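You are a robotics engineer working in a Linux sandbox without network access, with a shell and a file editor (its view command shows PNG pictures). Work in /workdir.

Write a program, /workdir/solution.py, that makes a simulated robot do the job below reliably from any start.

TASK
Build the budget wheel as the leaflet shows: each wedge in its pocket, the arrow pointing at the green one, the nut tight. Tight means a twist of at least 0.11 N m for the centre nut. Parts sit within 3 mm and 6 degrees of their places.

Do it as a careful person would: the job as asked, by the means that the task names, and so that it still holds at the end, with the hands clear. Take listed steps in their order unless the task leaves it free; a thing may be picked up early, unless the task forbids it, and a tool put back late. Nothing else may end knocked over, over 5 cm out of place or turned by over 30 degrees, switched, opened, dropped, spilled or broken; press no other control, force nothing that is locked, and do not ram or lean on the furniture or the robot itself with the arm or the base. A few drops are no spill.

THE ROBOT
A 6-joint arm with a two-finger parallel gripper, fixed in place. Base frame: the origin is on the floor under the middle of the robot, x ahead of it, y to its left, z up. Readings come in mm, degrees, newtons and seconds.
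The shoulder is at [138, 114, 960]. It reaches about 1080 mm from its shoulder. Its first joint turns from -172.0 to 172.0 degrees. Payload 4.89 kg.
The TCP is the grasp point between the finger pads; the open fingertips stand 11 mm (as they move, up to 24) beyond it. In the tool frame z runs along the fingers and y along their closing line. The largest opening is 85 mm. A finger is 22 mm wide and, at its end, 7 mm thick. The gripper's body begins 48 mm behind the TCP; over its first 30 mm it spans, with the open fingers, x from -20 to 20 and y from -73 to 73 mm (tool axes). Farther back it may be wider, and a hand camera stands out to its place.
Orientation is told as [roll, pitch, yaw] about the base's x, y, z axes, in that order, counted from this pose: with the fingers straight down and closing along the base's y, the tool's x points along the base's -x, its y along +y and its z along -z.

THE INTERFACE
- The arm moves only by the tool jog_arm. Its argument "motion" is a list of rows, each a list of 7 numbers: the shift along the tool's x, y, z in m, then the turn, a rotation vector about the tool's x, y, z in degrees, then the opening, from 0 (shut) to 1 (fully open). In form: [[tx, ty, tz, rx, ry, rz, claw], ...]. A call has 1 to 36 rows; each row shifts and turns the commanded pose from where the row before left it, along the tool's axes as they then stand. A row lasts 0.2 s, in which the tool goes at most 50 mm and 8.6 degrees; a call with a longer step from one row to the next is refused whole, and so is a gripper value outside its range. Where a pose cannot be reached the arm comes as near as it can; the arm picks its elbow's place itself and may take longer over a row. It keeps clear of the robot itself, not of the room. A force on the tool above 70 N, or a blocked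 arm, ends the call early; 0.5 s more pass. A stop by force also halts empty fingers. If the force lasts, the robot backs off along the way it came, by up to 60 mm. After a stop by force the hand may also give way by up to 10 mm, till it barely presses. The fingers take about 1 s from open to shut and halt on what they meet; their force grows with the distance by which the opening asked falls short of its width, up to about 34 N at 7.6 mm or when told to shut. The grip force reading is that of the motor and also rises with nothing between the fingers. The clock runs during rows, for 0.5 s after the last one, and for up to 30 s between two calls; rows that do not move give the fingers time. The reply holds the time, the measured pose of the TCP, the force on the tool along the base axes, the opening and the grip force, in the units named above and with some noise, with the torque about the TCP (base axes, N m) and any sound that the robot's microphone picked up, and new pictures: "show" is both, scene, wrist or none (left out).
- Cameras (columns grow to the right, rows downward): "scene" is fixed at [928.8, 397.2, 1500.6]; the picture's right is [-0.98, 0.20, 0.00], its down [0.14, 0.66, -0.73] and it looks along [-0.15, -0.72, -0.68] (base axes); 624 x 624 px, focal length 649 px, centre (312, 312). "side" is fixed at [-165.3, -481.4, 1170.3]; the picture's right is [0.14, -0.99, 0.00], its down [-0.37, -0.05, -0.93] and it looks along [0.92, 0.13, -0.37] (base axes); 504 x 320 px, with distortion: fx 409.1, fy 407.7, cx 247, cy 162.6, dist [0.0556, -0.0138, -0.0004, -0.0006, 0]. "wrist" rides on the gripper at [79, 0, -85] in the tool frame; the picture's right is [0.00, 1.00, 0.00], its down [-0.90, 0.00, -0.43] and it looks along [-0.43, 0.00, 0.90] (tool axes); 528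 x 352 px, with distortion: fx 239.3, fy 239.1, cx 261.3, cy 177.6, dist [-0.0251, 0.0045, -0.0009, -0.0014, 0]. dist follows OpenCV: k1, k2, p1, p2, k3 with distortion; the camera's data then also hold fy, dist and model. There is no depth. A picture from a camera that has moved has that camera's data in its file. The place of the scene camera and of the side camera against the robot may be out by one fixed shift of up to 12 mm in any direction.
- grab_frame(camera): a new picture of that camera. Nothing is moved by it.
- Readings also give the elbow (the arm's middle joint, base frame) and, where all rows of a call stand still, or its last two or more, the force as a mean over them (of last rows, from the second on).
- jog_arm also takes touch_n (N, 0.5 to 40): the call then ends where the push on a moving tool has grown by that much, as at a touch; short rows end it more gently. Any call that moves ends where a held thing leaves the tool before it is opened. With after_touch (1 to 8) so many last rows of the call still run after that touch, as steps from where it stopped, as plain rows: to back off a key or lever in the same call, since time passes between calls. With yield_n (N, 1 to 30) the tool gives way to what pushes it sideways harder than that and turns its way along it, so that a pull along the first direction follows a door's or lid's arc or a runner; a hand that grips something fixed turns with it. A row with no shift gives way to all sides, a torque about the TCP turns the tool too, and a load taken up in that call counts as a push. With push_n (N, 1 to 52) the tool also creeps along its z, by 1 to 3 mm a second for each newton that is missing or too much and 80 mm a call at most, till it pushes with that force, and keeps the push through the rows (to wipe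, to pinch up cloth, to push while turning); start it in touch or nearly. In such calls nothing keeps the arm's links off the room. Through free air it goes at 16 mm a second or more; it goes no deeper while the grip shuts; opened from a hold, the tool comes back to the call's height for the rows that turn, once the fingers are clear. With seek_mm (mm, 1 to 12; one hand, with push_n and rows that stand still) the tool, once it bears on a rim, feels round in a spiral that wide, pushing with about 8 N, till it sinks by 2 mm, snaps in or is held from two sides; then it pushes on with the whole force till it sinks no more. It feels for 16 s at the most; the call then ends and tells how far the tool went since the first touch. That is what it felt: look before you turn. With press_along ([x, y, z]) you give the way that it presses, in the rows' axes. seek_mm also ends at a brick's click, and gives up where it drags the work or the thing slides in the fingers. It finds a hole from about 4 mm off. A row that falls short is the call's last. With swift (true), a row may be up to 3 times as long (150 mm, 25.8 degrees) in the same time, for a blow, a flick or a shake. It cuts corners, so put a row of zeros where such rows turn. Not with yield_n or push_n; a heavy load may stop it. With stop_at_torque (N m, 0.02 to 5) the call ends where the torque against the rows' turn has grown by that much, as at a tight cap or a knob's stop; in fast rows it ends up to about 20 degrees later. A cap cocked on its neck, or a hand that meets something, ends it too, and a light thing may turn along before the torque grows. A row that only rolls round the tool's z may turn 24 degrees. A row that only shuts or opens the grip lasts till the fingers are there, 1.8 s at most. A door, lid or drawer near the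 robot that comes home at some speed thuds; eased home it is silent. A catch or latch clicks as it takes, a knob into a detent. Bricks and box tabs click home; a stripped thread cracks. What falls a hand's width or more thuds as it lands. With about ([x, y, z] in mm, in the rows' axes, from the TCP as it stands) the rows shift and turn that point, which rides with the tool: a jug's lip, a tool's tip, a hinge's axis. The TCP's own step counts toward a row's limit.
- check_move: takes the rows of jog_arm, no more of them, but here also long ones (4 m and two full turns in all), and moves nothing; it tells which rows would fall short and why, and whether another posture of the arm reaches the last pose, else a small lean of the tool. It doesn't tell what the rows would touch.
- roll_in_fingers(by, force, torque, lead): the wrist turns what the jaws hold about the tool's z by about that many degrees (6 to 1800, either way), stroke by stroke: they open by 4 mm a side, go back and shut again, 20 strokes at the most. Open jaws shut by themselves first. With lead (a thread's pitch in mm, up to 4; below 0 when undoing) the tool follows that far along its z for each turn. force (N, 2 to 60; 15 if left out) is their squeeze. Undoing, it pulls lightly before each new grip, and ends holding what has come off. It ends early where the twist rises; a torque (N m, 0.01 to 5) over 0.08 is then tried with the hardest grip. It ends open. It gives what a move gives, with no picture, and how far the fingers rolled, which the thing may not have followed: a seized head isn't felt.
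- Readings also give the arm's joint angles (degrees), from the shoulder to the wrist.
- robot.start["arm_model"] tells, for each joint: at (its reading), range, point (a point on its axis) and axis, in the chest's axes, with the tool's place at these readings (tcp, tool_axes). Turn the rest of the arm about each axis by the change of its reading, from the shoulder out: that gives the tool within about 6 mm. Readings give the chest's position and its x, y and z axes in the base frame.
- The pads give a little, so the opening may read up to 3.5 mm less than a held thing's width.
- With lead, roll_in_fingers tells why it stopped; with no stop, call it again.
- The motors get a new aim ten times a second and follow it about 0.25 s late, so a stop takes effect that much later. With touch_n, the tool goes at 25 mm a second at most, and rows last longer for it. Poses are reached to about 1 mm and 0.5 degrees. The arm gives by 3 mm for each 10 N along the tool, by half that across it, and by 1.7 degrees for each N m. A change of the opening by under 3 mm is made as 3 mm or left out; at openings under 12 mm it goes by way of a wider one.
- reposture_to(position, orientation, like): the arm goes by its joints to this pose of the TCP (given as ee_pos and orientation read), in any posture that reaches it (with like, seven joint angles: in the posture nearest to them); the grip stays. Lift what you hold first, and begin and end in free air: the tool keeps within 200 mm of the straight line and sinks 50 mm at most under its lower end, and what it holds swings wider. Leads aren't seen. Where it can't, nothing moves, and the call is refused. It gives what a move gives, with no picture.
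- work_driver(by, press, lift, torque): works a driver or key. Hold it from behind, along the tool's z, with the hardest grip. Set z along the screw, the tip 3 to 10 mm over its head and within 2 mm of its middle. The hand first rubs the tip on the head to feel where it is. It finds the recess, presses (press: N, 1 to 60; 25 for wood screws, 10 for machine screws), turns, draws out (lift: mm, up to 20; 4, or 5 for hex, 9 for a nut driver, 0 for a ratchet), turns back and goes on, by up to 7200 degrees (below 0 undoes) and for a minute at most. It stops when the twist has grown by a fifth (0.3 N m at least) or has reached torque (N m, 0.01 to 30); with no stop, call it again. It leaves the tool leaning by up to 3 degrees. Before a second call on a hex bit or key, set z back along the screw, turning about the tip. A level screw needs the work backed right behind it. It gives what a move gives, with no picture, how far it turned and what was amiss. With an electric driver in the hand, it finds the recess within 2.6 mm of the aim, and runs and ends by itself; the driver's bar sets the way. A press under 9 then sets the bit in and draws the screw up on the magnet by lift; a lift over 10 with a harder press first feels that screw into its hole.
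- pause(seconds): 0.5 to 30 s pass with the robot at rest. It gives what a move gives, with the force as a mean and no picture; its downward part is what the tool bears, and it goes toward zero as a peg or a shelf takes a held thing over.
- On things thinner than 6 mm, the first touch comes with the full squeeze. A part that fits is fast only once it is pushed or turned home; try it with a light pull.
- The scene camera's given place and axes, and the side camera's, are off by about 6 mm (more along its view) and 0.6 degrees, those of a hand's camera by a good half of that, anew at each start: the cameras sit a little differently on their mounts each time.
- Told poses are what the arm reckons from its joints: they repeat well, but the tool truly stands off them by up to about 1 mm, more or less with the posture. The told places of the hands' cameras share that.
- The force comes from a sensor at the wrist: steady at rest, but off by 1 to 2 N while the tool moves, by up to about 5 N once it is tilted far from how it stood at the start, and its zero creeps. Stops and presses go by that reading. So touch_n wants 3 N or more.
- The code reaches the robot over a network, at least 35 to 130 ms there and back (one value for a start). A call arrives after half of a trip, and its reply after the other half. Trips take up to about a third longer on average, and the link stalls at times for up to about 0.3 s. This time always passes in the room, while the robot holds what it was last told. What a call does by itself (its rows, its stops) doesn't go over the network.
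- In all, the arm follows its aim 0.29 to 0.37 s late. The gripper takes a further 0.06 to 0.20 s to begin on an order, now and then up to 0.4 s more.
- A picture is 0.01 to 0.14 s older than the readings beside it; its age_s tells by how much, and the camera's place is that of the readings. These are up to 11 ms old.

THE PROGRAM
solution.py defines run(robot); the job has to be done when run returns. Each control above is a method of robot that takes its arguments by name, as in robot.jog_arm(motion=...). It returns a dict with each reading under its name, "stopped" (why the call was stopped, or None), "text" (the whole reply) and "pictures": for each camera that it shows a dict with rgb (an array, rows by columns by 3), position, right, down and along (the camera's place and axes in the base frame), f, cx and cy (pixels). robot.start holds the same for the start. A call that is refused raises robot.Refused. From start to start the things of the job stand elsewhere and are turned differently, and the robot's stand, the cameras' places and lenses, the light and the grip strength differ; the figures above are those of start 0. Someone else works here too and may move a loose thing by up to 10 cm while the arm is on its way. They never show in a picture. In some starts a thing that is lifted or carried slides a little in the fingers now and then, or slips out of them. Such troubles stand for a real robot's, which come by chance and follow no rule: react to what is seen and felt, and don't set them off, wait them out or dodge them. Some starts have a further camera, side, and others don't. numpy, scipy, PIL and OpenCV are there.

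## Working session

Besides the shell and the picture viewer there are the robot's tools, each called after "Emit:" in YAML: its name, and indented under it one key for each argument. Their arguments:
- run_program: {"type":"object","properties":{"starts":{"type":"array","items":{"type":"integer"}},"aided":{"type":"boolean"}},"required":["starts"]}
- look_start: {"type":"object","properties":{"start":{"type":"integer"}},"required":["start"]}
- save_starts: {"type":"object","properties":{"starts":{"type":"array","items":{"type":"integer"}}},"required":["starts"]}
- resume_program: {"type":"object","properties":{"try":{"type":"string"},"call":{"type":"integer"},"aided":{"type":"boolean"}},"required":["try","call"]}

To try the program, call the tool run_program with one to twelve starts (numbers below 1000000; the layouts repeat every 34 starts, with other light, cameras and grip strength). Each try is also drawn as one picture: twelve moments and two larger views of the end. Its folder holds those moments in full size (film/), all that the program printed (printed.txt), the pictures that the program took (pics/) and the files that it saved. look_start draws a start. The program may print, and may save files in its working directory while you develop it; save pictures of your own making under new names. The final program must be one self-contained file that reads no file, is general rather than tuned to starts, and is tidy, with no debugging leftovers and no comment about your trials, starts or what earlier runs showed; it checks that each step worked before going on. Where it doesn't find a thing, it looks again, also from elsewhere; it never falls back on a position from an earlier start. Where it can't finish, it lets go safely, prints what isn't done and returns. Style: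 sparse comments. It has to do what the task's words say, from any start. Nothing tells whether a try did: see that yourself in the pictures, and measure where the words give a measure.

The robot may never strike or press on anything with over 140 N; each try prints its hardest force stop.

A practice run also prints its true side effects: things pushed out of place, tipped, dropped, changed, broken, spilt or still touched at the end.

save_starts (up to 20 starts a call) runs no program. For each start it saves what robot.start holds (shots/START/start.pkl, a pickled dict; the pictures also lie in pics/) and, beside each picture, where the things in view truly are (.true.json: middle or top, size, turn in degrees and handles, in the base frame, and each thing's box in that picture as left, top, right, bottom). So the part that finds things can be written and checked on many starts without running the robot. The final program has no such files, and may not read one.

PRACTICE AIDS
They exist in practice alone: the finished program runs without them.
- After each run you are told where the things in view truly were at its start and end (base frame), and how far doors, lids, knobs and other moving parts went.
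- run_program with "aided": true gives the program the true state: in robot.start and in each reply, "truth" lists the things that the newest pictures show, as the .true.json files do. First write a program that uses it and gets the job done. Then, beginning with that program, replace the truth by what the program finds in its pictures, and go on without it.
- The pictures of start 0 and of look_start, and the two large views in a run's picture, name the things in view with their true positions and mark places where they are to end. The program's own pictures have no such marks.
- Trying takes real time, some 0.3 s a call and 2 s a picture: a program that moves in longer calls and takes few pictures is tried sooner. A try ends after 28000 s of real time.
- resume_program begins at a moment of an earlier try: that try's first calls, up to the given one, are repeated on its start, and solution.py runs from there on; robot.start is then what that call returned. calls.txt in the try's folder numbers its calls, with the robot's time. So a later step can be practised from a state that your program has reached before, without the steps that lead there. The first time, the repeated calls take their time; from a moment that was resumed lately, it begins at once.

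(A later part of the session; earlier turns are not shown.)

View /workdir/v/a.png

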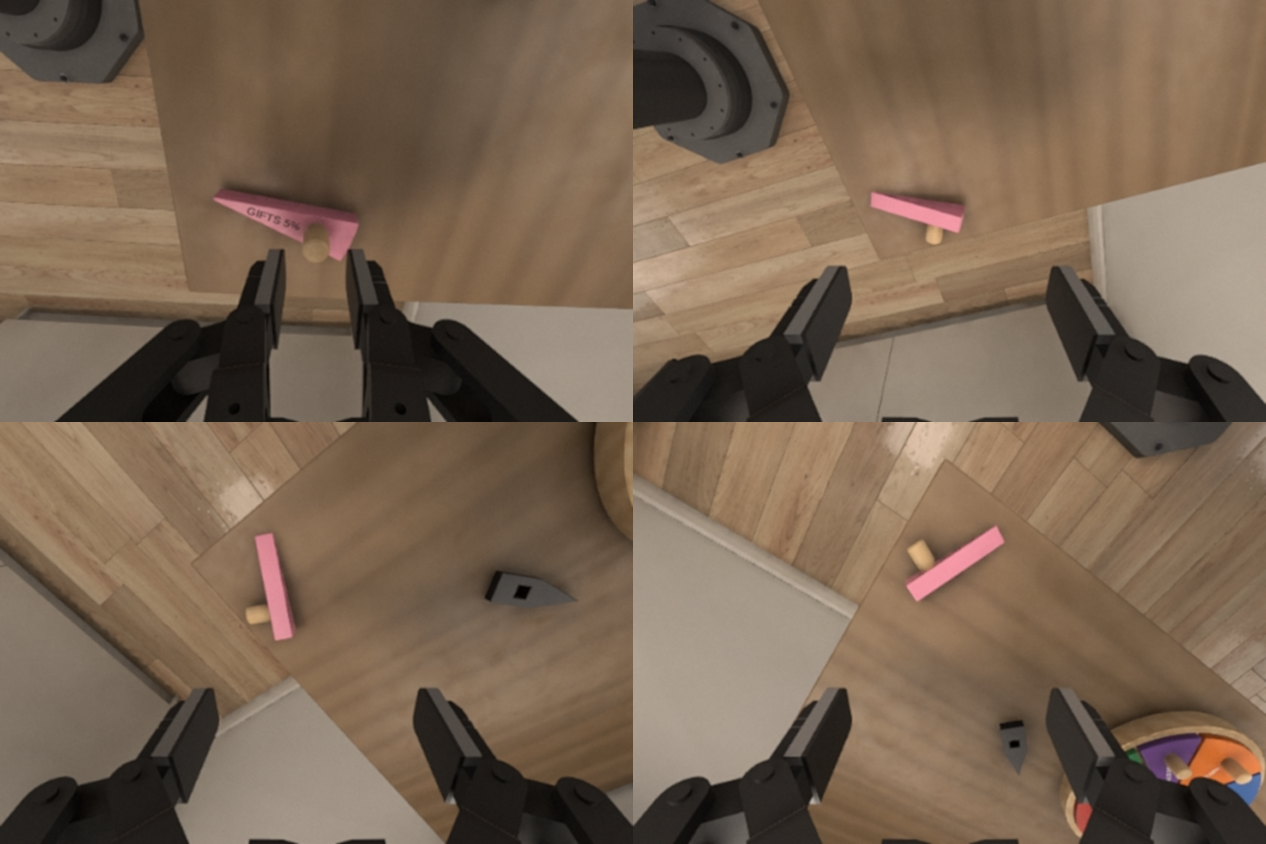

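```bash
cd /workdir && ./mk.sh clean && cmp solution.py good_020.py; cat src/1_model.py src/3_arm.py
```

```text
"""Builds the budget wheel: eight wedges, then the hub disc, the arrow and the nut.

Lengths are in mm, angles in degrees, poses are 4x4 matrices. The hand frame sits at the
TCP with z towards the wrist, y along the closing line and the camera on its -x side.
"""
from functools import partial

import cv2
import numpy as np
from numpy.linalg import inv, norm
from scipy.optimize import least_squares
from scipy.spatial import ConvexHull
from scipy.spatial.transform import Rotation

WEDGES = ["blue", "orange", "purple", "green", "red", "teal", "yellow", "pink"]
STACK = ["hub", "arrow", "nut"]

# Per cent of the wheel, anticlockwise. The board's x axis halves the green pocket.
SHARES = {"green": 14, "red": 12, "teal": 8, "yellow": 7, "pink": 5,
          "blue": 28, "orange": 16, "purple": 10}
DIVIDERS = 3.6 * (np.cumsum([0, *SHARES.values()]) - SHARES["green"] / 2)
POCKETS = dict(zip(SHARES, (DIVIDERS[:-1] + DIVIDERS[1:]) / 2))

# Ranges of hue, saturation and value, once the wood in a picture is scaled to WOOD.
WOOD = np.float32([0.5, 0.41, 0.315])
COLOURS = {
    "green": [(85, 152, 0.18, 1, 0.04, 9)],
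    "red": [(-15, 14, 0.42, 1, 0.08, 9)],
    "teal": [(153, 198, 0.16, 1, 0.04, 9)],
    "yellow": [(39, 62, 0.46, 1, 0.12, 9)],
    "pink": [(-40, 8, 0.15, 0.52, 0.12, 9)],
    "blue": [(200, 250, 0.2, 1, 0.04, 9)],
    "orange": [(14, 28, 0.55, 1, 0.15, 9)],
    "purple": [(252, 318, 0.16, 1, 0.05, 9)],
    "hub": [(-40, 320, 0, 0.22, 0.25, 9)],
    "arrow": [(-40, 320, 0, 0.22, 0, 0.6), (-40, 320, 0, 0.6, 0, 0.13)],
    "nut": [(35, 60, 0.54, 1, 0.05, 9), (30, 35, 0.66, 1, 0.05, 9), (40, 65, 0.25, 1, 0.6, 9)],
    "leaflet": [(-40, 320, 0, 0.23, 0.35, 9)],
}

DESK_HEIGHT = 740  # a usual desk; the true height is measured on the board
FLOOR, RIM, BOSS, SQUARE, STUD = 18, 25, 32, 51, 64  # heights on the board
KNOB_RADIUS = 75  # from the wheel's middle
THREAD, THREAD_LENGTH = 1.25, 7.5  # the nut's way per turn and in all
TIGHT, TIGHT_ENOUGH = 0.2, 0.15  # N m: the aim, and the least that counts

CARRY = 76  # height of a carried part above the table
HOVER = 26  # height above the grip for the last look at a part
SWEEP = [(0, -60, 10), (-22, -60, 10), (-14, 40, 0), (10, 30, 0), (24, -30, 10)]  # turn, out, pitch
LOOKOUTS = [(0, 0), (60, 0), (-60, -40), (0, -120)]  # yaw and outward shift of a whole sweep
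FLAT = (5, 5, 0.4, 10, 0.05, 0.05)  # doubt in the pose of a thing that lies on the table
NUDGES = [(0, 0), (0.7, 0), (-0.7, 0), (0.3, 0.7), (0.3, -0.7), (1.4, 0), (-1.4, 0)]


class Trouble(Exception):
    """A step did not work."""


# ---------------------------------------------------------------- geometry

def pose(x=0.0, y=0.0, z=0.0, yaw=0.0, pitch=0.0, roll=0.0):
    x, y, z, yaw, pitch, roll = np.broadcast_arrays(x, y, z, yaw, pitch, roll)
    out = np.zeros(x.shape + (4, 4))
    angles = np.stack([roll, pitch, yaw], -1)
    out[..., :3, :3] = Rotation.from_euler("xyz", angles, degrees=True).as_matrix()
    out[..., 3] = np.stack([x, y, z, np.ones(x.shape)], -1)
    return out


def unpack(frame):
    angles = Rotation.from_matrix(frame[:3, :3]).as_euler("xyz", degrees=True)
    return np.r_[frame[:3, 3], angles[::-1]]


def turned(frame, vectors):
    return vectors @ np.swapaxes(frame[..., :3, :3], -1, -2)


def placed(frame, points):
    return turned(frame, points) + frame[..., None, :3, 3]


def at_height(frame, z):
    return pose(z=z - frame[2, 3]) @ frame


def levelled(frame, z):
    return pose(*frame[:2, 3], z, unpack(frame)[3])


def wrap(angle):
    return (angle + 180) % 360 - 180


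def tilt(frame):
    return np.degrees(np.arccos(np.clip(frame[2, 2], -1, 1)))


def gap(one, other):
    return norm(one[:2, 3] - other[:2, 3])


def grid(*axes):
    return [axis.ravel() for axis in np.meshgrid(*axes)]


def arc(radius, start=0.0, end=360.0, count=48):
    angles = np.radians(np.linspace(start, end, count + 1))
    return radius * np.c_[np.cos(angles), np.sin(angles)]


def box(x0, x1, y0, y1):
    return np.array([(x0, y0), (x1, y0), (x1, y1), (x0, y1), (x0, y0)], float)


def lifted(line, *heights):
    return np.vstack([np.c_[line, np.full(len(line), z)] for z in heights])


def edge(line, z, step=3.0):
    """Even samples along a line: rows of a point and the normal to its right."""
    line = np.asarray(line, float)
    legs = np.diff(line, axis=0)
    ends = np.cumsum(norm(legs, axis=1))
    count = max(2, round(ends[-1] / step))
    along = (np.arange(count) + 0.5) * ends[-1] / count
    leg = np.searchsorted(ends, along)
    way = legs[leg] / norm(legs[leg], axis=1)[:, None]
    points = line[leg + 1] - way * (ends[leg] - along)[:, None]
    return np.c_[lifted(points, z), way[:, 1], -way[:, 0], np.zeros(count)]


def lone(samples, shading=1.0):
    return np.c_[samples, np.tile([shading, np.inf], (len(samples), 1))]


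class Solid:
    """A convex body."""

    def __init__(self, corners):
        hull = ConvexHull(corners)
        self.corners = hull.points[hull.vertices]
        self.planes = np.unique(hull.equations.round(5), axis=0)

    def heights(self, frame, points):
        return placed(inv(frame), points) @ self.planes[:, :3].T + self.planes[:, 3]

    def distance(self, frame, points):
        return self.heights(frame, points).max(-1).min()

    def hides(self, frame, points, eye, margin=0.8):
        near = self.heights(frame, points) - margin
        far = self.heights(frame, eye[None]) - margin
        cut = near / (near - far + 1e-12)
        enter = np.where(near >= far, cut, 0).max(1).clip(0)
        return enter < np.where(near < far, cut, 1).min(1).clip(max=1)


def beam(profile, *ends):
    return Solid([(x, y, z) for y in ends for x, z in profile])


class Part:
    """A flat part. Its frame lies on its underside, beneath the knob or the hole."""

    def __init__(self, name, outline, thickness, width, tips, seat, entry, hole=None):
        self.name, self.thickness, self.seat = name, thickness, seat
        self.width = width  # between the fingers
        self.tips = tips  # height of the fingertips in the grip
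        self.entry = entry  # height on the board where its close fit begins
        self.round = name in ("hub", "nut")
        self.thread = THREAD_LENGTH if name == "nut" else 0
        self.least = 0.4 if name in ("arrow", "nut") else 0.6  # share of its edges that shows
        self.outline = edge(outline, thickness, 2.5)
        self.middle = self.outline[:, :3].mean(0)
        self.area = cv2.contourArea(np.float32(outline))
        self.solids = [Solid(lifted(outline, 0, thickness))]
        if hole is None:
            self.solids.append(Solid(lifted(arc(7, count=12), thickness, 34)))
            self.details = edge(arc(6.7), 32.9)
        else:
            self.details = edge(hole[::-1], thickness, 1.7)

    def doubt(self, spread=FLAT):
        """The spread for a fit. A round part's turn can't be seen, so it is held."""
        return np.multiply(spread, (1, 1, 1, 1e-3 if self.round else 1, 1, 1))

    def grips(self, pitch):
        """The hand's poses on the part, leaning by this much about the closing line."""
        yaws = np.arange(0, 360, 10) if self.round or pitch else np.arange(-110, 111, 10)
        if self.name == "arrow":
            yaws = [0, 180]
        z = self.tips + 5 * np.sin(np.radians(abs(pitch)))
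        return pose(0, 0, z, yaws, pitch) @ pose(-6 * np.sign(pitch), 0, fingertips(self.width))

    def edges(self, view, frame):
        """Edge samples: point, normal, how much mere shading counts, pixels to the next edge."""
        base = self.outline - [0, 0, self.thickness, 0, 0, 0]
        pixels, normals = view.project_edges(frame, self.outline)
        side = ((view.project(placed(frame, base[:, :3])) - pixels) * normals).sum(1)
        shown, shading = side > 0.3, 0.15 if self.name in SHARES else 1.0
        samples = np.vstack([
            np.c_[self.outline, np.where(side > 3, 1, shading), np.where(shown, side, np.inf)],
            np.c_[base, np.full(len(base), shading), -side][shown]])
        for knob in self.solids[1:]:
            samples = samples[~knob.hides(frame, placed(frame, samples[:, :3]), view.eye)]
        return np.vstack([samples, lone(self.details, shading)])

    def votes(self, view, frames, margin):
        """For each pose and outline sample: 1 if the colour ends there, NaN if hidden."""
        samples = self.outline[::max(1, len(self.outline) // 32)]
        top, normals = placed(frames, samples[:, :3]), turned(frames, samples[:, 3:])
        facing = ((view.eye - top) * normals).sum(-1) > 0
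        rim = top - facing[..., None] * self.thickness * frames[:, None, :3, 2]
        return (view.sample(self.name, top - margin * normals)
                - view.sample(self.name, rim + margin * normals))


def wedge(name):
    half, inset, inner, outer = 1.8 * SHARES[name], 1.8, 16.2, 96.0
    end = half - np.degrees(np.arcsin(inset / outer))
    nose = (inner * np.sin(np.radians(half)) - inset) / np.cos(np.radians(half))
    outline = np.vstack([(inner, -nose), arc(outer, -end, end, 24), (inner, nose), (inner, -nose)])
    seat = pose(yaw=POCKETS[name]) @ pose(KNOB_RADIUS + 0.2, 0, FLOOR)
    return Part(name, outline - (KNOB_RADIUS, 0), 13.6, 14, 16, seat, BOSS)


ARROW = np.array([(-22, -12), (12, -12), (50, 0), (12, 12), (-22, 12), (-22, -12)], float)
PARTS = {name: wedge(name) for name in SHARES}
PARTS["hub"] = Part("hub", arc(28), 10, 56, 2, pose(z=BOSS), SQUARE, arc(7.4))
PARTS["arrow"] = Part("arrow", ARROW, 10, 24, 2, pose(z=BOSS + 10), SQUARE,
                      box(-5.5, 5.5, -5.5, 5.5))
PARTS["nut"] = Part("nut", arc(14.5), 16, 30, 4, pose(z=BOSS + 20), STUD, arc(4.2))


class Board:
    """The round board with the parts that are on it so far."""

    solids = [Solid(lifted(arc(105), 0, RIM)),
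              Solid(lifted(arc(15.5, count=16), FLOOR, BOSS - 1)),
              Solid(lifted(box(-5, 5, -5, 5), BOSS, STUD))]

    def __init__(self):
        self.parts = {}
        lines = [edge(arc(104.85, count=180), RIM, 6), edge(arc(97, count=180), RIM, 8),
                 edge(arc(15.5), BOSS)]
        for start, end in zip(DIVIDERS, DIVIDERS[1:]):
            inner, outer = (arc(radius, start + 3, end - 3) for radius in (81.05, 90.65))
            lines += [edge(band, FLOOR + 0.2, 6) for band in (inner, outer)]
            lines += [edge([inner[i], outer[i]], FLOOR + 0.2) for i in (0, -1)]
            for side in (-1.05, 1.05):
                wall = placed(pose(yaw=start), np.array([(25, side, 0), (78, side, 0)]))
                lines.append(edge(wall[:, :2], 23.6, 6))
        self.lines = np.vstack(lines)

    def edges(self, view, frame):
        eye = placed(inv(frame), view.eye[None])[0]
        covers = [(solid, pose()) for solid in self.solids[1:]] + bodies(self.parts)
        groups = [(lone(self.lines), [])]
        for name, seat in self.parts.items():
            lines = PARTS[name].edges(view, frame @ seat)
            lines = np.c_[placed(seat, lines[:, :3]), turned(seat, lines[:, 3:6]), lines[:, 6:]]
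            groups.append((lines[lines[:, 2] > RIM][::3], PARTS[name].solids))
        seen = []
        for samples, own in groups:
            for solid, place in covers:
                if solid not in own:
                    samples = samples[~solid.hides(place, samples[:, :3], eye)]
            seen.append(samples)
        return np.vstack(seen)

    def votes(self, view, frames, margin):
        """For each pose: whether the colours run round the wheel as they should."""
        votes = []
        for name, start, end in zip(SHARES, DIVIDERS, DIVIDERS[1:]):
            z = FLOOR + PARTS[name].thickness * (name in self.parts)
            band, rim = (placed(frames, lifted(arc(radius, start + 6, end - 6, 3), z))
                         for radius in (86, 99 + margin))
            votes.append(view.sample(name, band) - np.nan_to_num(view.sample(name, rim)))
        return np.concatenate(votes, -1)


class Leaflet:
    """The leaning leaflets, from the bottom corner at the free end of their row."""

    solids = [beam([(0, 0), (135, 268), (200, 0)], 0, 900)]

    @staticmethod
    def edges(view, frame):
        side = placed(pose(pitch=-62), edge([(0, 0), (120, 0)], 0, 8).reshape(-1, 3))
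        return lone(np.vstack([edge([(0, 400), (0, 0)], 0, 8), side.reshape(-1, 6)]))

    @staticmethod
    def votes(view, frames, margin):
        front = np.linspace((0, 8, 0), (0, 300, 0), 18)
        side = np.linspace((4, 0, 7), (60, 0, 113), 12)
        inwards = margin * np.repeat([(0.47, 0, 0.88), (0, 1, 0)], (18, 12), axis=0)
        points = np.vstack([front, side])
        beyond = placed(frames, np.linspace((6, -20, 0), (6, -120, 0), len(points)))
        return (view.sample("leaflet", placed(frames, points + inwards))
                - view.sample("leaflet", placed(frames, points - 2 * inwards))
                - np.nan_to_num(view.sample("leaflet", beyond)))


class Wall:
    """The wall and the window sill that juts out of it, from the table's back edge."""

    solids = [beam(box(0, 900, 0, 900), -900, 900), beam(box(-52, 200, 100, 145), -900, 900)]

    @staticmethod
    def edges(view, frame):
        return lone(edge([(0, -480), (0, -20)], 0, 8))


def bodies(places):
    """The solids of the named things, each with its pose."""
    things = {**PARTS, "board": Board, "leaflet": Leaflet, "wall": Wall}
    return [(solid, frame) for name, frame in places.items() for solid in things[name].solids]


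def fingertips(opening):
    """How far the fingertips stand beyond the TCP."""
    return np.sqrt(57.15 ** 2 - (opening / 2 - 4.93) ** 2) - 32.05


def finger_blocks(opening):
    """Corners of the pads, fingers, links and palm in the hand frame."""
    y, z = opening / 2, -fingertips(opening)
    profiles = [
        (11, [(y, z), (y + 7.5, z), (y + 7.5, z + 38), (y, z + 38)]),
        (13, [(y + 7, z + 18), (y + 11, z + 19), (y + 18, z + 45), (y + 7, z + 45)]),
        (19.5, [(y + 5, z + 43), (y + 20, z + 44), (y + 36, z + 52), (63, 78), (5, 78)]),
        (26, [(0, 60), (30, 60), (40, 75), (0, 75)])]
    return [np.array([(x, side * a, b) for x in (-half, half) for a, b in profile])
            for half, profile in profiles for side in (-1, 1)]


def hand_points(opening):
    """Points on the fingers, the camera and the wrist, for clearance checks."""
    points = [np.linspace(*np.split(block, 2), 5).reshape(-1, 3)
              for block in finger_blocks(opening)]
    camera = np.transpose(grid(np.linspace(-106, -50, 5), np.linspace(-21, 21, 4)))
    points += [lifted(camera, 74, 120), lifted(box(30, 64, -20, 20), 90, 140),
               lifted(arc(46, count=12), 85, 120, 160, 200, 240)]
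    return np.vstack(points)


def clearance(points, obstacles):
    points = points.reshape(-1, 3)
    return min((solid.distance(frame, points) for solid, frame in obstacles), default=np.inf)


# ---------------------------------------------------------------- arm

class Arm:
    TO_TOOL = np.array([-1, 1, -1])

    def __init__(self, robot):
        self.robot, self.reply = robot, robot.start
        self.opening = robot.start["grip_width"]
        model = robot.start["arm_model"]
        points, axes, tcp = (np.array(model[key]) for key in ("point", "axis", "tcp"))
        self.shoulder = points[0] + robot.start["chest position"]
        self.sideways = (tcp - points[0]) @ axes[1]
        self.span = norm(np.cross(points[[3, 4]] - points[[1, 3]], axes[1]), axis=1).sum()
        self.neck = abs((points[6] - points[4]) @ axes[5])
        self.length = abs((tcp - points[5]) @ axes[6])
        self.twist_limit = min(model["range"][6][1], 180) - 12

    @property
    def hand(self):
        return hand_pose(self.reply)

    def wrist(self, hand):
        return hand[:3, 3] + self.length * hand[:3, 2] - self.shoulder

    def heading(self, hand):
        """The first joint's angle."""
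        x, y, _ = self.wrist(hand)
        return np.degrees(np.arctan2(y, x) - np.arcsin(min(1, self.sideways / np.hypot(x, y))))

    def slack(self, hand):
        """How much farther the elbow could still stretch."""
        across = pose(yaw=self.heading(hand))[:3, 1]
        ahead = np.cross(across, hand[:3, 2])
        bend = self.wrist(hand) - self.sideways * across - self.neck * ahead / norm(ahead)
        return self.span - norm(bend)

    def twist(self, hand):
        return wrap(unpack(hand)[3] - self.heading(hand))

    def path(self, start, goals, step=35.0):
        """Poses along straight legs, turning the way that the wrist's range allows."""
        frames = [start]
        for goal in goals:
            one, other = unpack(frames[-1]), unpack(goal)
            one[3] = self.heading(frames[-1]) + self.twist(frames[-1])
            other[3] = self.heading(goal) + self.twist(goal)
            count = int(max(norm((other - one)[:3]) / step, norm((other - one)[3:]) / 7.5)) + 1
            frames += list(pose(*np.linspace(one, other, count + 1)[1:].T))
        return np.array(frames)

    def jog(self, steps, **options):
        """Runs relative hand poses as rows; returns why they were stopped, if they were."""
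        rows = [[*self.TO_TOOL * step[:3, 3] / 1000,
                 *self.TO_TOOL * Rotation.from_matrix(step[:3, :3]).as_rotvec(degrees=True),
                 min(1, self.opening / 85)] for step in steps]
        for first in range(0, len(rows), 36):
            motion = np.array(rows[first:first + 36]).tolist()
            self.reply = self.robot.jog_arm(motion=motion, **options)
            stopped = self.reply["stopped"]
            if stopped and "left the tool" in stopped:
                raise Trouble("it slipped out of the fingers")
            if stopped:
                return stopped
        return None

    def move(self, *goals, step=35.0, **options):
        frames = self.path(self.hand, goals, step)
        stopped = self.jog([*(inv(frames[:-1]) @ frames[1:]), pose()], **options)
        if stopped:
            raise Trouble(stopped)
        if norm((self.hand - goals[-1])[:3, 3]) > 12:
            raise Trouble("a pose was out of reach")

    def lift(self, by, step=20.0):
        self.move(pose(z=by) @ self.hand, step=step)

    def settle(self, goal, within=0.35, lever=40.0):
        """Homes in on a pose. The joints stick, so each try starts with a small detour."""
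        if np.abs(unpack(inv(self.hand) @ goal)).max() > 4:
            self.move(goal, step=5, touch_n=12)
        for attempt in range(10):
            error = inv(self.hand) @ goal
            x, y, z, *angles = unpack(error)
            miss = max(np.hypot(x, y), abs(z) / 4, lever * np.radians(np.abs(angles).max()))
            if miss < within * (1 + 0.06 * attempt):
                return
            detour = pose(1.5, 1.5, 1.5, 1) if miss < 1.5 else pose()
            gain = 0.75 if miss < 1.5 else 1.0
            if self.jog([detour, inv(detour) @ pose(*gain * unpack(error)), pose()], touch_n=12):
                raise Trouble("the hand met something")

    def lower(self, by, step=1.5, way=(0, 0, 1), force=4.0):
        """Goes straight down until something is touched; tells whether it was."""
        count = int(abs(by) / step) + 1
        shift = turned(inv(self.hand), np.multiply(way, -by / count))
        return bool(self.jog([pose(*shift)] * count, touch_n=force))

    def set_opening(self, opening):
        self.opening = opening
        self.jog([pose()] * 3)
        return self.reply["grip_width"]

    def roll(self, by):
        """Turns a nut along its thread; returns how far, and whether the twist rose."""
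        self.reply = self.robot.roll_in_fingers(by=float(by), torque=TIGHT,
                                                lead=float(np.copysign(THREAD, by)))
        self.opening = self.reply["grip_width"]
        return abs(self.reply["fingers rolled"]), bool(self.reply["stopped"])

    def tighten(self):
        """Turns a nut on slowly with the hardest grip; returns the twist that it bore steadily."""
        opening, zero = self.opening, self.reply["torque"][2]
        self.set_opening(0)
        readings, twist = [0], 0
        while twist < TIGHT and len(readings) <= 30:
            self.jog([pose(yaw=-0.5)] * 2 + [pose()] * 2)
            readings.append(self.reply["torque"][2] - zero)
            twist = max(twist, np.mean(readings[-2:]))
        self.set_opening(opening)
        return twist
```

```bash
cd /workdir && cat src/2_vision.py
```

```text
# ---------------------------------------------------------------- vision

def hand_pose(reply):
    return pose(*reply["ee_pos"], *reply["orientation"][::-1])


class View:
    """One picture with its camera. mount corrects the camera's told pose."""

    def __init__(self, reply, camera, mount):
        data = reply["pictures"][camera]
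        self.image = cv2.GaussianBlur(np.float32(data["rgb"]), (0, 0), 0.5)
        self.focal = np.array([data["f"], data.get("fy", data["f"])])
        self.centre = np.array([data["cx"], data["cy"]])
        self.distortion = np.array(data.get("dist", np.zeros(5)), float)
        self.told = pose(*data["position"])
        axes = np.c_[data["right"], data["down"], data["along"]]
        self.told[:3, :3] = Rotation.from_matrix(axes).as_matrix()
        self.set_mount(mount)
        self.hand = hand_pose(reply)

        hue, saturation, value = cv2.split(cv2.cvtColor(self.image / 255, cv2.COLOR_RGB2HSV))
        wood = (abs(hue - 30) < 18) & (abs(saturation - 0.38) < 0.18) & (value > 0.2)
        shade = np.median(self.image[wood], 0) if wood.mean() > 0.02 else 255 * WOOD
        self.wood = shade / norm(shade)
        self.hsv = cv2.cvtColor(self.image * (WOOD / shade), cv2.COLOR_RGB2HSV)
        self.hsv[..., 0] = (self.hsv[..., 0] + 40) % 360 - 40

        self.blind = np.ones(self.image.shape[:2], np.uint8)
        self.blind[2:-2, 2:-2] = 0
        self.masks = {}
        if camera == "wrist":
            for block in finger_blocks(reply["grip_width"]):
                self.cover(placed(self.hand, block))

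    def set_mount(self, mount):
        self.frame = self.told @ mount
        self.eye = self.frame[:3, 3]

    def cover(self, corners):
        hull = cv2.convexHull(np.int32(self.project(corners).round()))
        cv2.fillConvexPoly(self.blind, hull, 1)
        cv2.polylines(self.blind, [hull], True, 1, 3)
        self.masks = {}

    def project(self, points):
        local = (points - self.eye) @ self.frame[:3, :3]
        depth = np.maximum(local[..., 2], 1)
        x, y = local[..., 0] / depth, local[..., 1] / depth
        k1, k2, p1, p2, k3 = self.distortion
        r2 = np.minimum(x * x + y * y, 3)
        scale = 1 + r2 * (k1 + r2 * (k2 + r2 * k3)) + 2 * (p1 * y + p2 * x)
        return np.stack([x * scale + p2 * r2, y * scale + p1 * r2], -1) * self.focal + self.centre

    def project_edges(self, frame, samples):
        points = placed(frame, samples[:, :3])
        pixels = self.project(points)
        tangents = turned(frame, np.cross([0, 0, 0.1], samples[:, 3:6]))
        way = self.project(points + tangents) - pixels
        return pixels, way[:, ::-1] * (-1, 1) / (norm(way, axis=1)[:, None] + 1e-12)

    def on_plane(self, pixels, z):
        flat = (np.reshape(pixels, (-1, 1, 2)) - self.centre) / self.focal
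        flat = cv2.undistortPoints(flat, np.eye(3), self.distortion)[:, 0]
        rays = turned(self.frame, lifted(flat, 1))
        return self.eye + rays * ((z - self.eye[2]) / np.minimum(rays[:, 2:], -1e-3))

    def mask(self, colour):
        if colour not in self.masks:
            found = [cv2.inRange(self.hsv, np.float64(span[::2]), np.float64(span[1::2]))
                     for span in COLOURS[colour]]
            self.masks[colour] = np.where(self.blind, np.nan, np.any(found, 0))
        return self.masks[colour]

    def lookup(self, layer, pixels):
        x, y = np.moveaxis((pixels + 0.5).astype(int), -1, 0)
        return layer[y.clip(0, layer.shape[0] - 1), x.clip(0, layer.shape[1] - 1)]

    def sample(self, colour, points):
        return self.lookup(self.mask(colour), self.project(points))

    def blobs(self, colour, z):
        """Patches of a colour as they would lie at a height: area, middle and outline."""
        mask = cv2.morphologyEx(np.uint8(self.mask(colour) == 1), cv2.MORPH_OPEN, np.ones((2, 2)))
        found = []
        for contour in cv2.findContours(mask, cv2.RETR_EXTERNAL, cv2.CHAIN_APPROX_NONE)[0]:
            if cv2.contourArea(contour) > 12:
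                outline = np.float32(self.on_plane(contour - 0.5, z)[:, :2])
                moments = cv2.moments(outline)
                area = moments["m00"] + 1e-9
                found.append((area, np.array([moments["m10"], moments["m01"]]) / area, outline))
        return sorted(found, key=lambda blob: -blob[0])

    def seek_edges(self, thing, frame, window, covers=()):
        """Pairs a thing's visible edge samples with the picture's edges near them."""
        samples = thing.edges(self, frame)
        shading, neighbour = samples[:, 6:].T
        pixels, normals = self.project_edges(frame, samples)
        steps = np.arange(-window - 1, window + 1.01, 0.25)
        lines = np.float32(pixels[:, None] + normals[:, None] * steps[:, None])
        seen = ~self.lookup(self.blind, lines).any(1)
        for solid, place in covers:
            seen &= ~solid.hides(place, placed(frame, samples[:, :3]), self.eye)
        colours = cv2.remap(self.image, lines[..., 0], lines[..., 1], cv2.INTER_CUBIC)
        change = colours[:, 4:] - colours[:, :-4]
        shaded = (change @ self.wood)[..., None] * self.wood
        slope = norm(change - (1 - shading[:, None, None]) * shaded, axis=2)
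        steps, inner = steps[4:-4], slope[:, 2:-2]
        peaks = inner * (inner >= slope[:, 1:-3]) * (inner >= slope[:, 3:-1])
        peaks *= steps / neighbour[:, None] < 0.5
        best = (peaks * np.exp(-0.5 * (steps / window) ** 2)).argmax(1)
        rows = np.arange(len(best))
        before, top, after = (slope[rows, best + k] for k in (0, 2, 4))
        shift = 0.25 * (after - before) / np.maximum(2 * top - before - after, 1e-6)
        found = pixels + normals * (steps[best] + shift.clip(-0.25, 0.25))[:, None]
        good = seen & (peaks[rows, best] > 2 + 3 * shading)
        return Pairs(self, samples[good, :3], found[good], normals[good], samples[seen])


class Pairs:
    """Model points and the edges found for them in one view."""

    def __init__(self, view, points, pixels, normals, sought):
        self.view, self.points, self.pixels, self.normals = view, points, pixels, normals
        self.sought = len(np.unique(sought[:, :2], axis=0))

    def misses(self, frame):
        return ((self.view.project(placed(frame, self.points)) - self.pixels) * self.normals).sum(1)

    def agreement(self, frame):
        """The share of the outline that was met, at its upper or its lower edge."""
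        met = self.points[abs(self.misses(frame)) < 0.7, :2]
        return len(np.unique(met, axis=0)) / max(self.sought, 25)


def softened(misses, scale):
    """Residuals under a Cauchy loss; neighbouring samples share their errors."""
    return np.sign(misses) * np.sqrt(np.log1p((misses / scale) ** 2)) * scale / 0.5


def varied(frame, changes, pivot):
    pivot = frame if pivot is None else pivot
    return pivot @ pose(*np.transpose(changes)) @ inv(pivot) @ frame


def fit(views, thing, prior, spread, start=0.0, windows=(4, 2.5, 1.5, 1.25), pivot=None,
        covers=()):
    """Fits a pose to edges. spread is the doubt in x, y, z, yaw, pitch and roll about the pivot.

    A seventh unknown is how far blur makes the outline grow.
    """
    state = np.r_[np.divide(start, spread), 0]
    frame = varied(prior, state[:6] * spread, pivot)
    for window in windows:
        pairs = [view.seek_edges(thing, frame, window, covers) for view in views]

        def residuals(trial):
            guess = varied(prior, trial[:6] * spread, pivot)
            misses = np.concatenate([pair.misses(guess) for pair in pairs])
            return np.r_[softened(misses + 0.15 * trial[6], window / 4), trial]

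        state = least_squares(residuals, state + 1e-3, method="lm", max_nfev=120).x
        frame = varied(prior, state[:6] * spread, pivot)
    weights = [pair.sought + 1e-3 for pair in pairs]
    return frame, np.average([pair.agreement(frame) for pair in pairs], weights=weights)


SHIFTS = [(x, y, 0, 0, 0, 0) for x, y in [(0, 0), *arc(2.5, 0, 300, 5)]]


def best_fit(views, thing, prior, spread, starts=SHIFTS, **options):
    """Fits from further starting poses for as long as the edges agree badly."""
    best = prior, -1
    for start in starts:
        found = fit(views, thing, prior, spread, start, **options)
        if found[1] > best[1] + 0.03:
            best = found
        if best[1] > 0.9:
            break
    return best


def free_fit(views, thing, prior, spread, pivot=None, **options):
    """Fits a pose that may be far from the prior, guided there by the colours."""
    scatter = np.random.default_rng(0).normal
    best = np.zeros((50, 6))
    for scale, margin in ((1, 5), (0.5, 4), (0.3, 3), (0.2, 2.5), (0.12, 2), (0.07, 1.5)):
        trials = np.repeat(best, 20, 0) + scatter(size=(1000, 6)) * scale * spread
        scores = likeness(views, thing, varied(prior, trials, pivot), margin)
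        best = trials[np.argsort(-scores)[:50]]
    return best_fit(views, thing, prior, spread, best[:8], pivot=pivot, **options)


def likeness(views, thing, frames, margin):
    """How well the colours in the views bear out each pose, up to 1."""
    frames = np.reshape(frames, (-1, 4, 4))
    votes = np.concatenate([thing.votes(view, frames, margin) for view in views], -1)
    least = 0.4 * votes.shape[1] / len(views)
    return np.nansum(votes, 1) / np.maximum(np.isfinite(votes).sum(1), least)


def match(views, thing, spot, z, anchor, yaws, margin=2.0):
    """The best level pose that puts the thing's anchor point near a spot."""
    reach = np.arange(-12, 13, 4)
    x, y, yaw = grid(reach, reach, yaws)
    frames = pose(spot[0] + x, spot[1] + y, z, yaw) @ pose(-anchor[0], -anchor[1])
    frame = frames[likeness(views, thing, frames, margin + 2).argmax()]
    for step in (2, 2, 1):
        reach = step * np.arange(-2, 3)
        x, y, yaw = grid(reach, reach, 1.5 * reach if len(yaws) > 1 else 0)
        frames = frame @ pose(x, y, 0, yaw)
        scores = sum(likeness(views, thing, frames, k * margin) for k in (0.6, 1.5)) / 2
        x, y, yaw = np.average([x, y, yaw], 1, np.exp(40 * scores))
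        frame = frame @ pose(x, y, 0, yaw)
    return scores.max(), frame


def distinct(spots, apart):
    kept = []
    for spot in spots:
        if all(norm(spot - other) > apart for other in kept):
            kept.append(spot)
    return kept


def best_of(found, least):
    score, frame = max(found, key=lambda item: item[0], default=(-1, None))
    return frame if score >= least else None


def find_board(view, board, z, least=0.55):
    found = []
    for name in ("blue", "orange", "green", "red", "purple"):
        anchor = arc(78, POCKETS[name])[0]
        spots = [spot for area, spot, _ in view.blobs(name, z + RIM) if 80 < area < 14000]
        found += [match([view], board, spot, z, anchor, np.arange(0, 360, 6)) for spot in spots[:8]]
        if best_of(found, 0.85) is not None:
            break
    return best_of(found, least)


def rough_poses(views, part, heights, allowed):
    """Level poses of a part that the colours suggest, with their scores, best first."""
    sectors = [[0]] if part.round else np.arange(0, 360, 10).reshape(4, -1)
    found = []
    for z in heights:
        spots = [spot for view in views for area, spot, _ in view.blobs(part.name, z + 7)
                 if 0.25 < area / part.area < 3.5 and allowed(spot)]
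        margin = max(2, (views[0].eye[2] - z) / 110)
        found += [match(views, part, spot, z, part.middle, yaws, margin)
                  for spot in distinct(spots, 8)[:25] for yaws in sectors]
    return sorted(found, key=lambda item: -item[0])


def find_flat(views, part, z, allowed):
    """The pose of a part that lies flat at this height."""
    fitted = []
    for score, rough in rough_poses(views, part, [z], allowed)[:8]:
        if score > 0.4:
            frame, agreement = fit(views, part, rough, part.doubt())
            unseen = np.mean([likeness([view], part, frame, 3) < 0.4 for view in views])
            fitted.append((score + agreement - 0.3 * unseen, frame))
    return best_of(fitted, 0.95)


def find_askew(views, part, z, allowed, covers):
    """The pose of a part that may lean, or lie on top of other things, but face up."""
    roughs = rough_poses(views, part, z + np.arange(0, 60, 13), allowed)[:4]
    fitted = []
    for lean, bonus in ((0.01, 0.3), (15, 0)):
        for _, rough in roughs:
            frame, agreement = free_fit(views, part, rough, part.doubt((6, 6, 8, 10, lean, lean)),
                                        rough @ pose(*part.middle), covers=covers)
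            score = likeness(views, part, frame, 2)[0]
            if agreement > 0.6 and score > 0.5:
                fitted.append((score + 2 * agreement + bonus, frame))
        if best_of(fitted, 2.9) is not None:
            break
    frame = best_of(fitted, 0)
    if frame is None or tilt(frame) > 40:
        return None
    return levelled(frame, z) if tilt(frame) < 1 and frame[2, 3] < z + 4 else frame


def find_fixtures(views, board):
    """The leaflet and the wall behind it."""
    z = board[2, 3]
    corners = [corner for view in views for area, _, outline in view.blobs("leaflet", z)
               if area > 5000 for corner in cv2.approxPolyDP(outline, 12, True)[:, 0]]
    corners.sort(key=lambda corner: norm(corner - board[:2, 3]))
    rough = best_of([match(views, Leaflet, corner, z, (0, 0), np.arange(0, 360, 3), 3.0)
                     for corner in distinct(corners, 10)[:14]], 0.6)
    if rough is None:
        return {}
    leaflet, _ = fit(views, Leaflet, rough, FLAT)
    nearest = leaflet @ pose(208)
    starts = np.transpose(grid(range(0, 70, 8), 0, 0, (0, 3, -3), 0, 0))
    wall, agreement = best_fit(views, Wall, nearest, (30, 0.1, 0.1, 3, 0.01, 0.01), starts)
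    return {"leaflet": leaflet, "wall": wall if agreement > 0.7 else nearest}


def solve_mount(pairs, board):
    """The hand camera's mounting error and the board's pose, from several views of it."""
    spread = np.array([5, 5, 5, 0.6, 0.6, 0.6, 30, 30, 10, 10])

    def residuals(state, scale):
        for pair in pairs:
            pair.view.set_mount(pose(*state[:6]))
        misses = np.concatenate([pair.misses(board @ pose(*state[6:])) for pair in pairs])
        return np.r_[softened(misses, scale), state / spread]

    state = np.zeros(10)
    for scale in (5, 1, 0.4):
        state = least_squares(residuals, state, args=(scale,), max_nfev=40).x
    return pose(*state[:6]), board @ pose(*state[6:])
```

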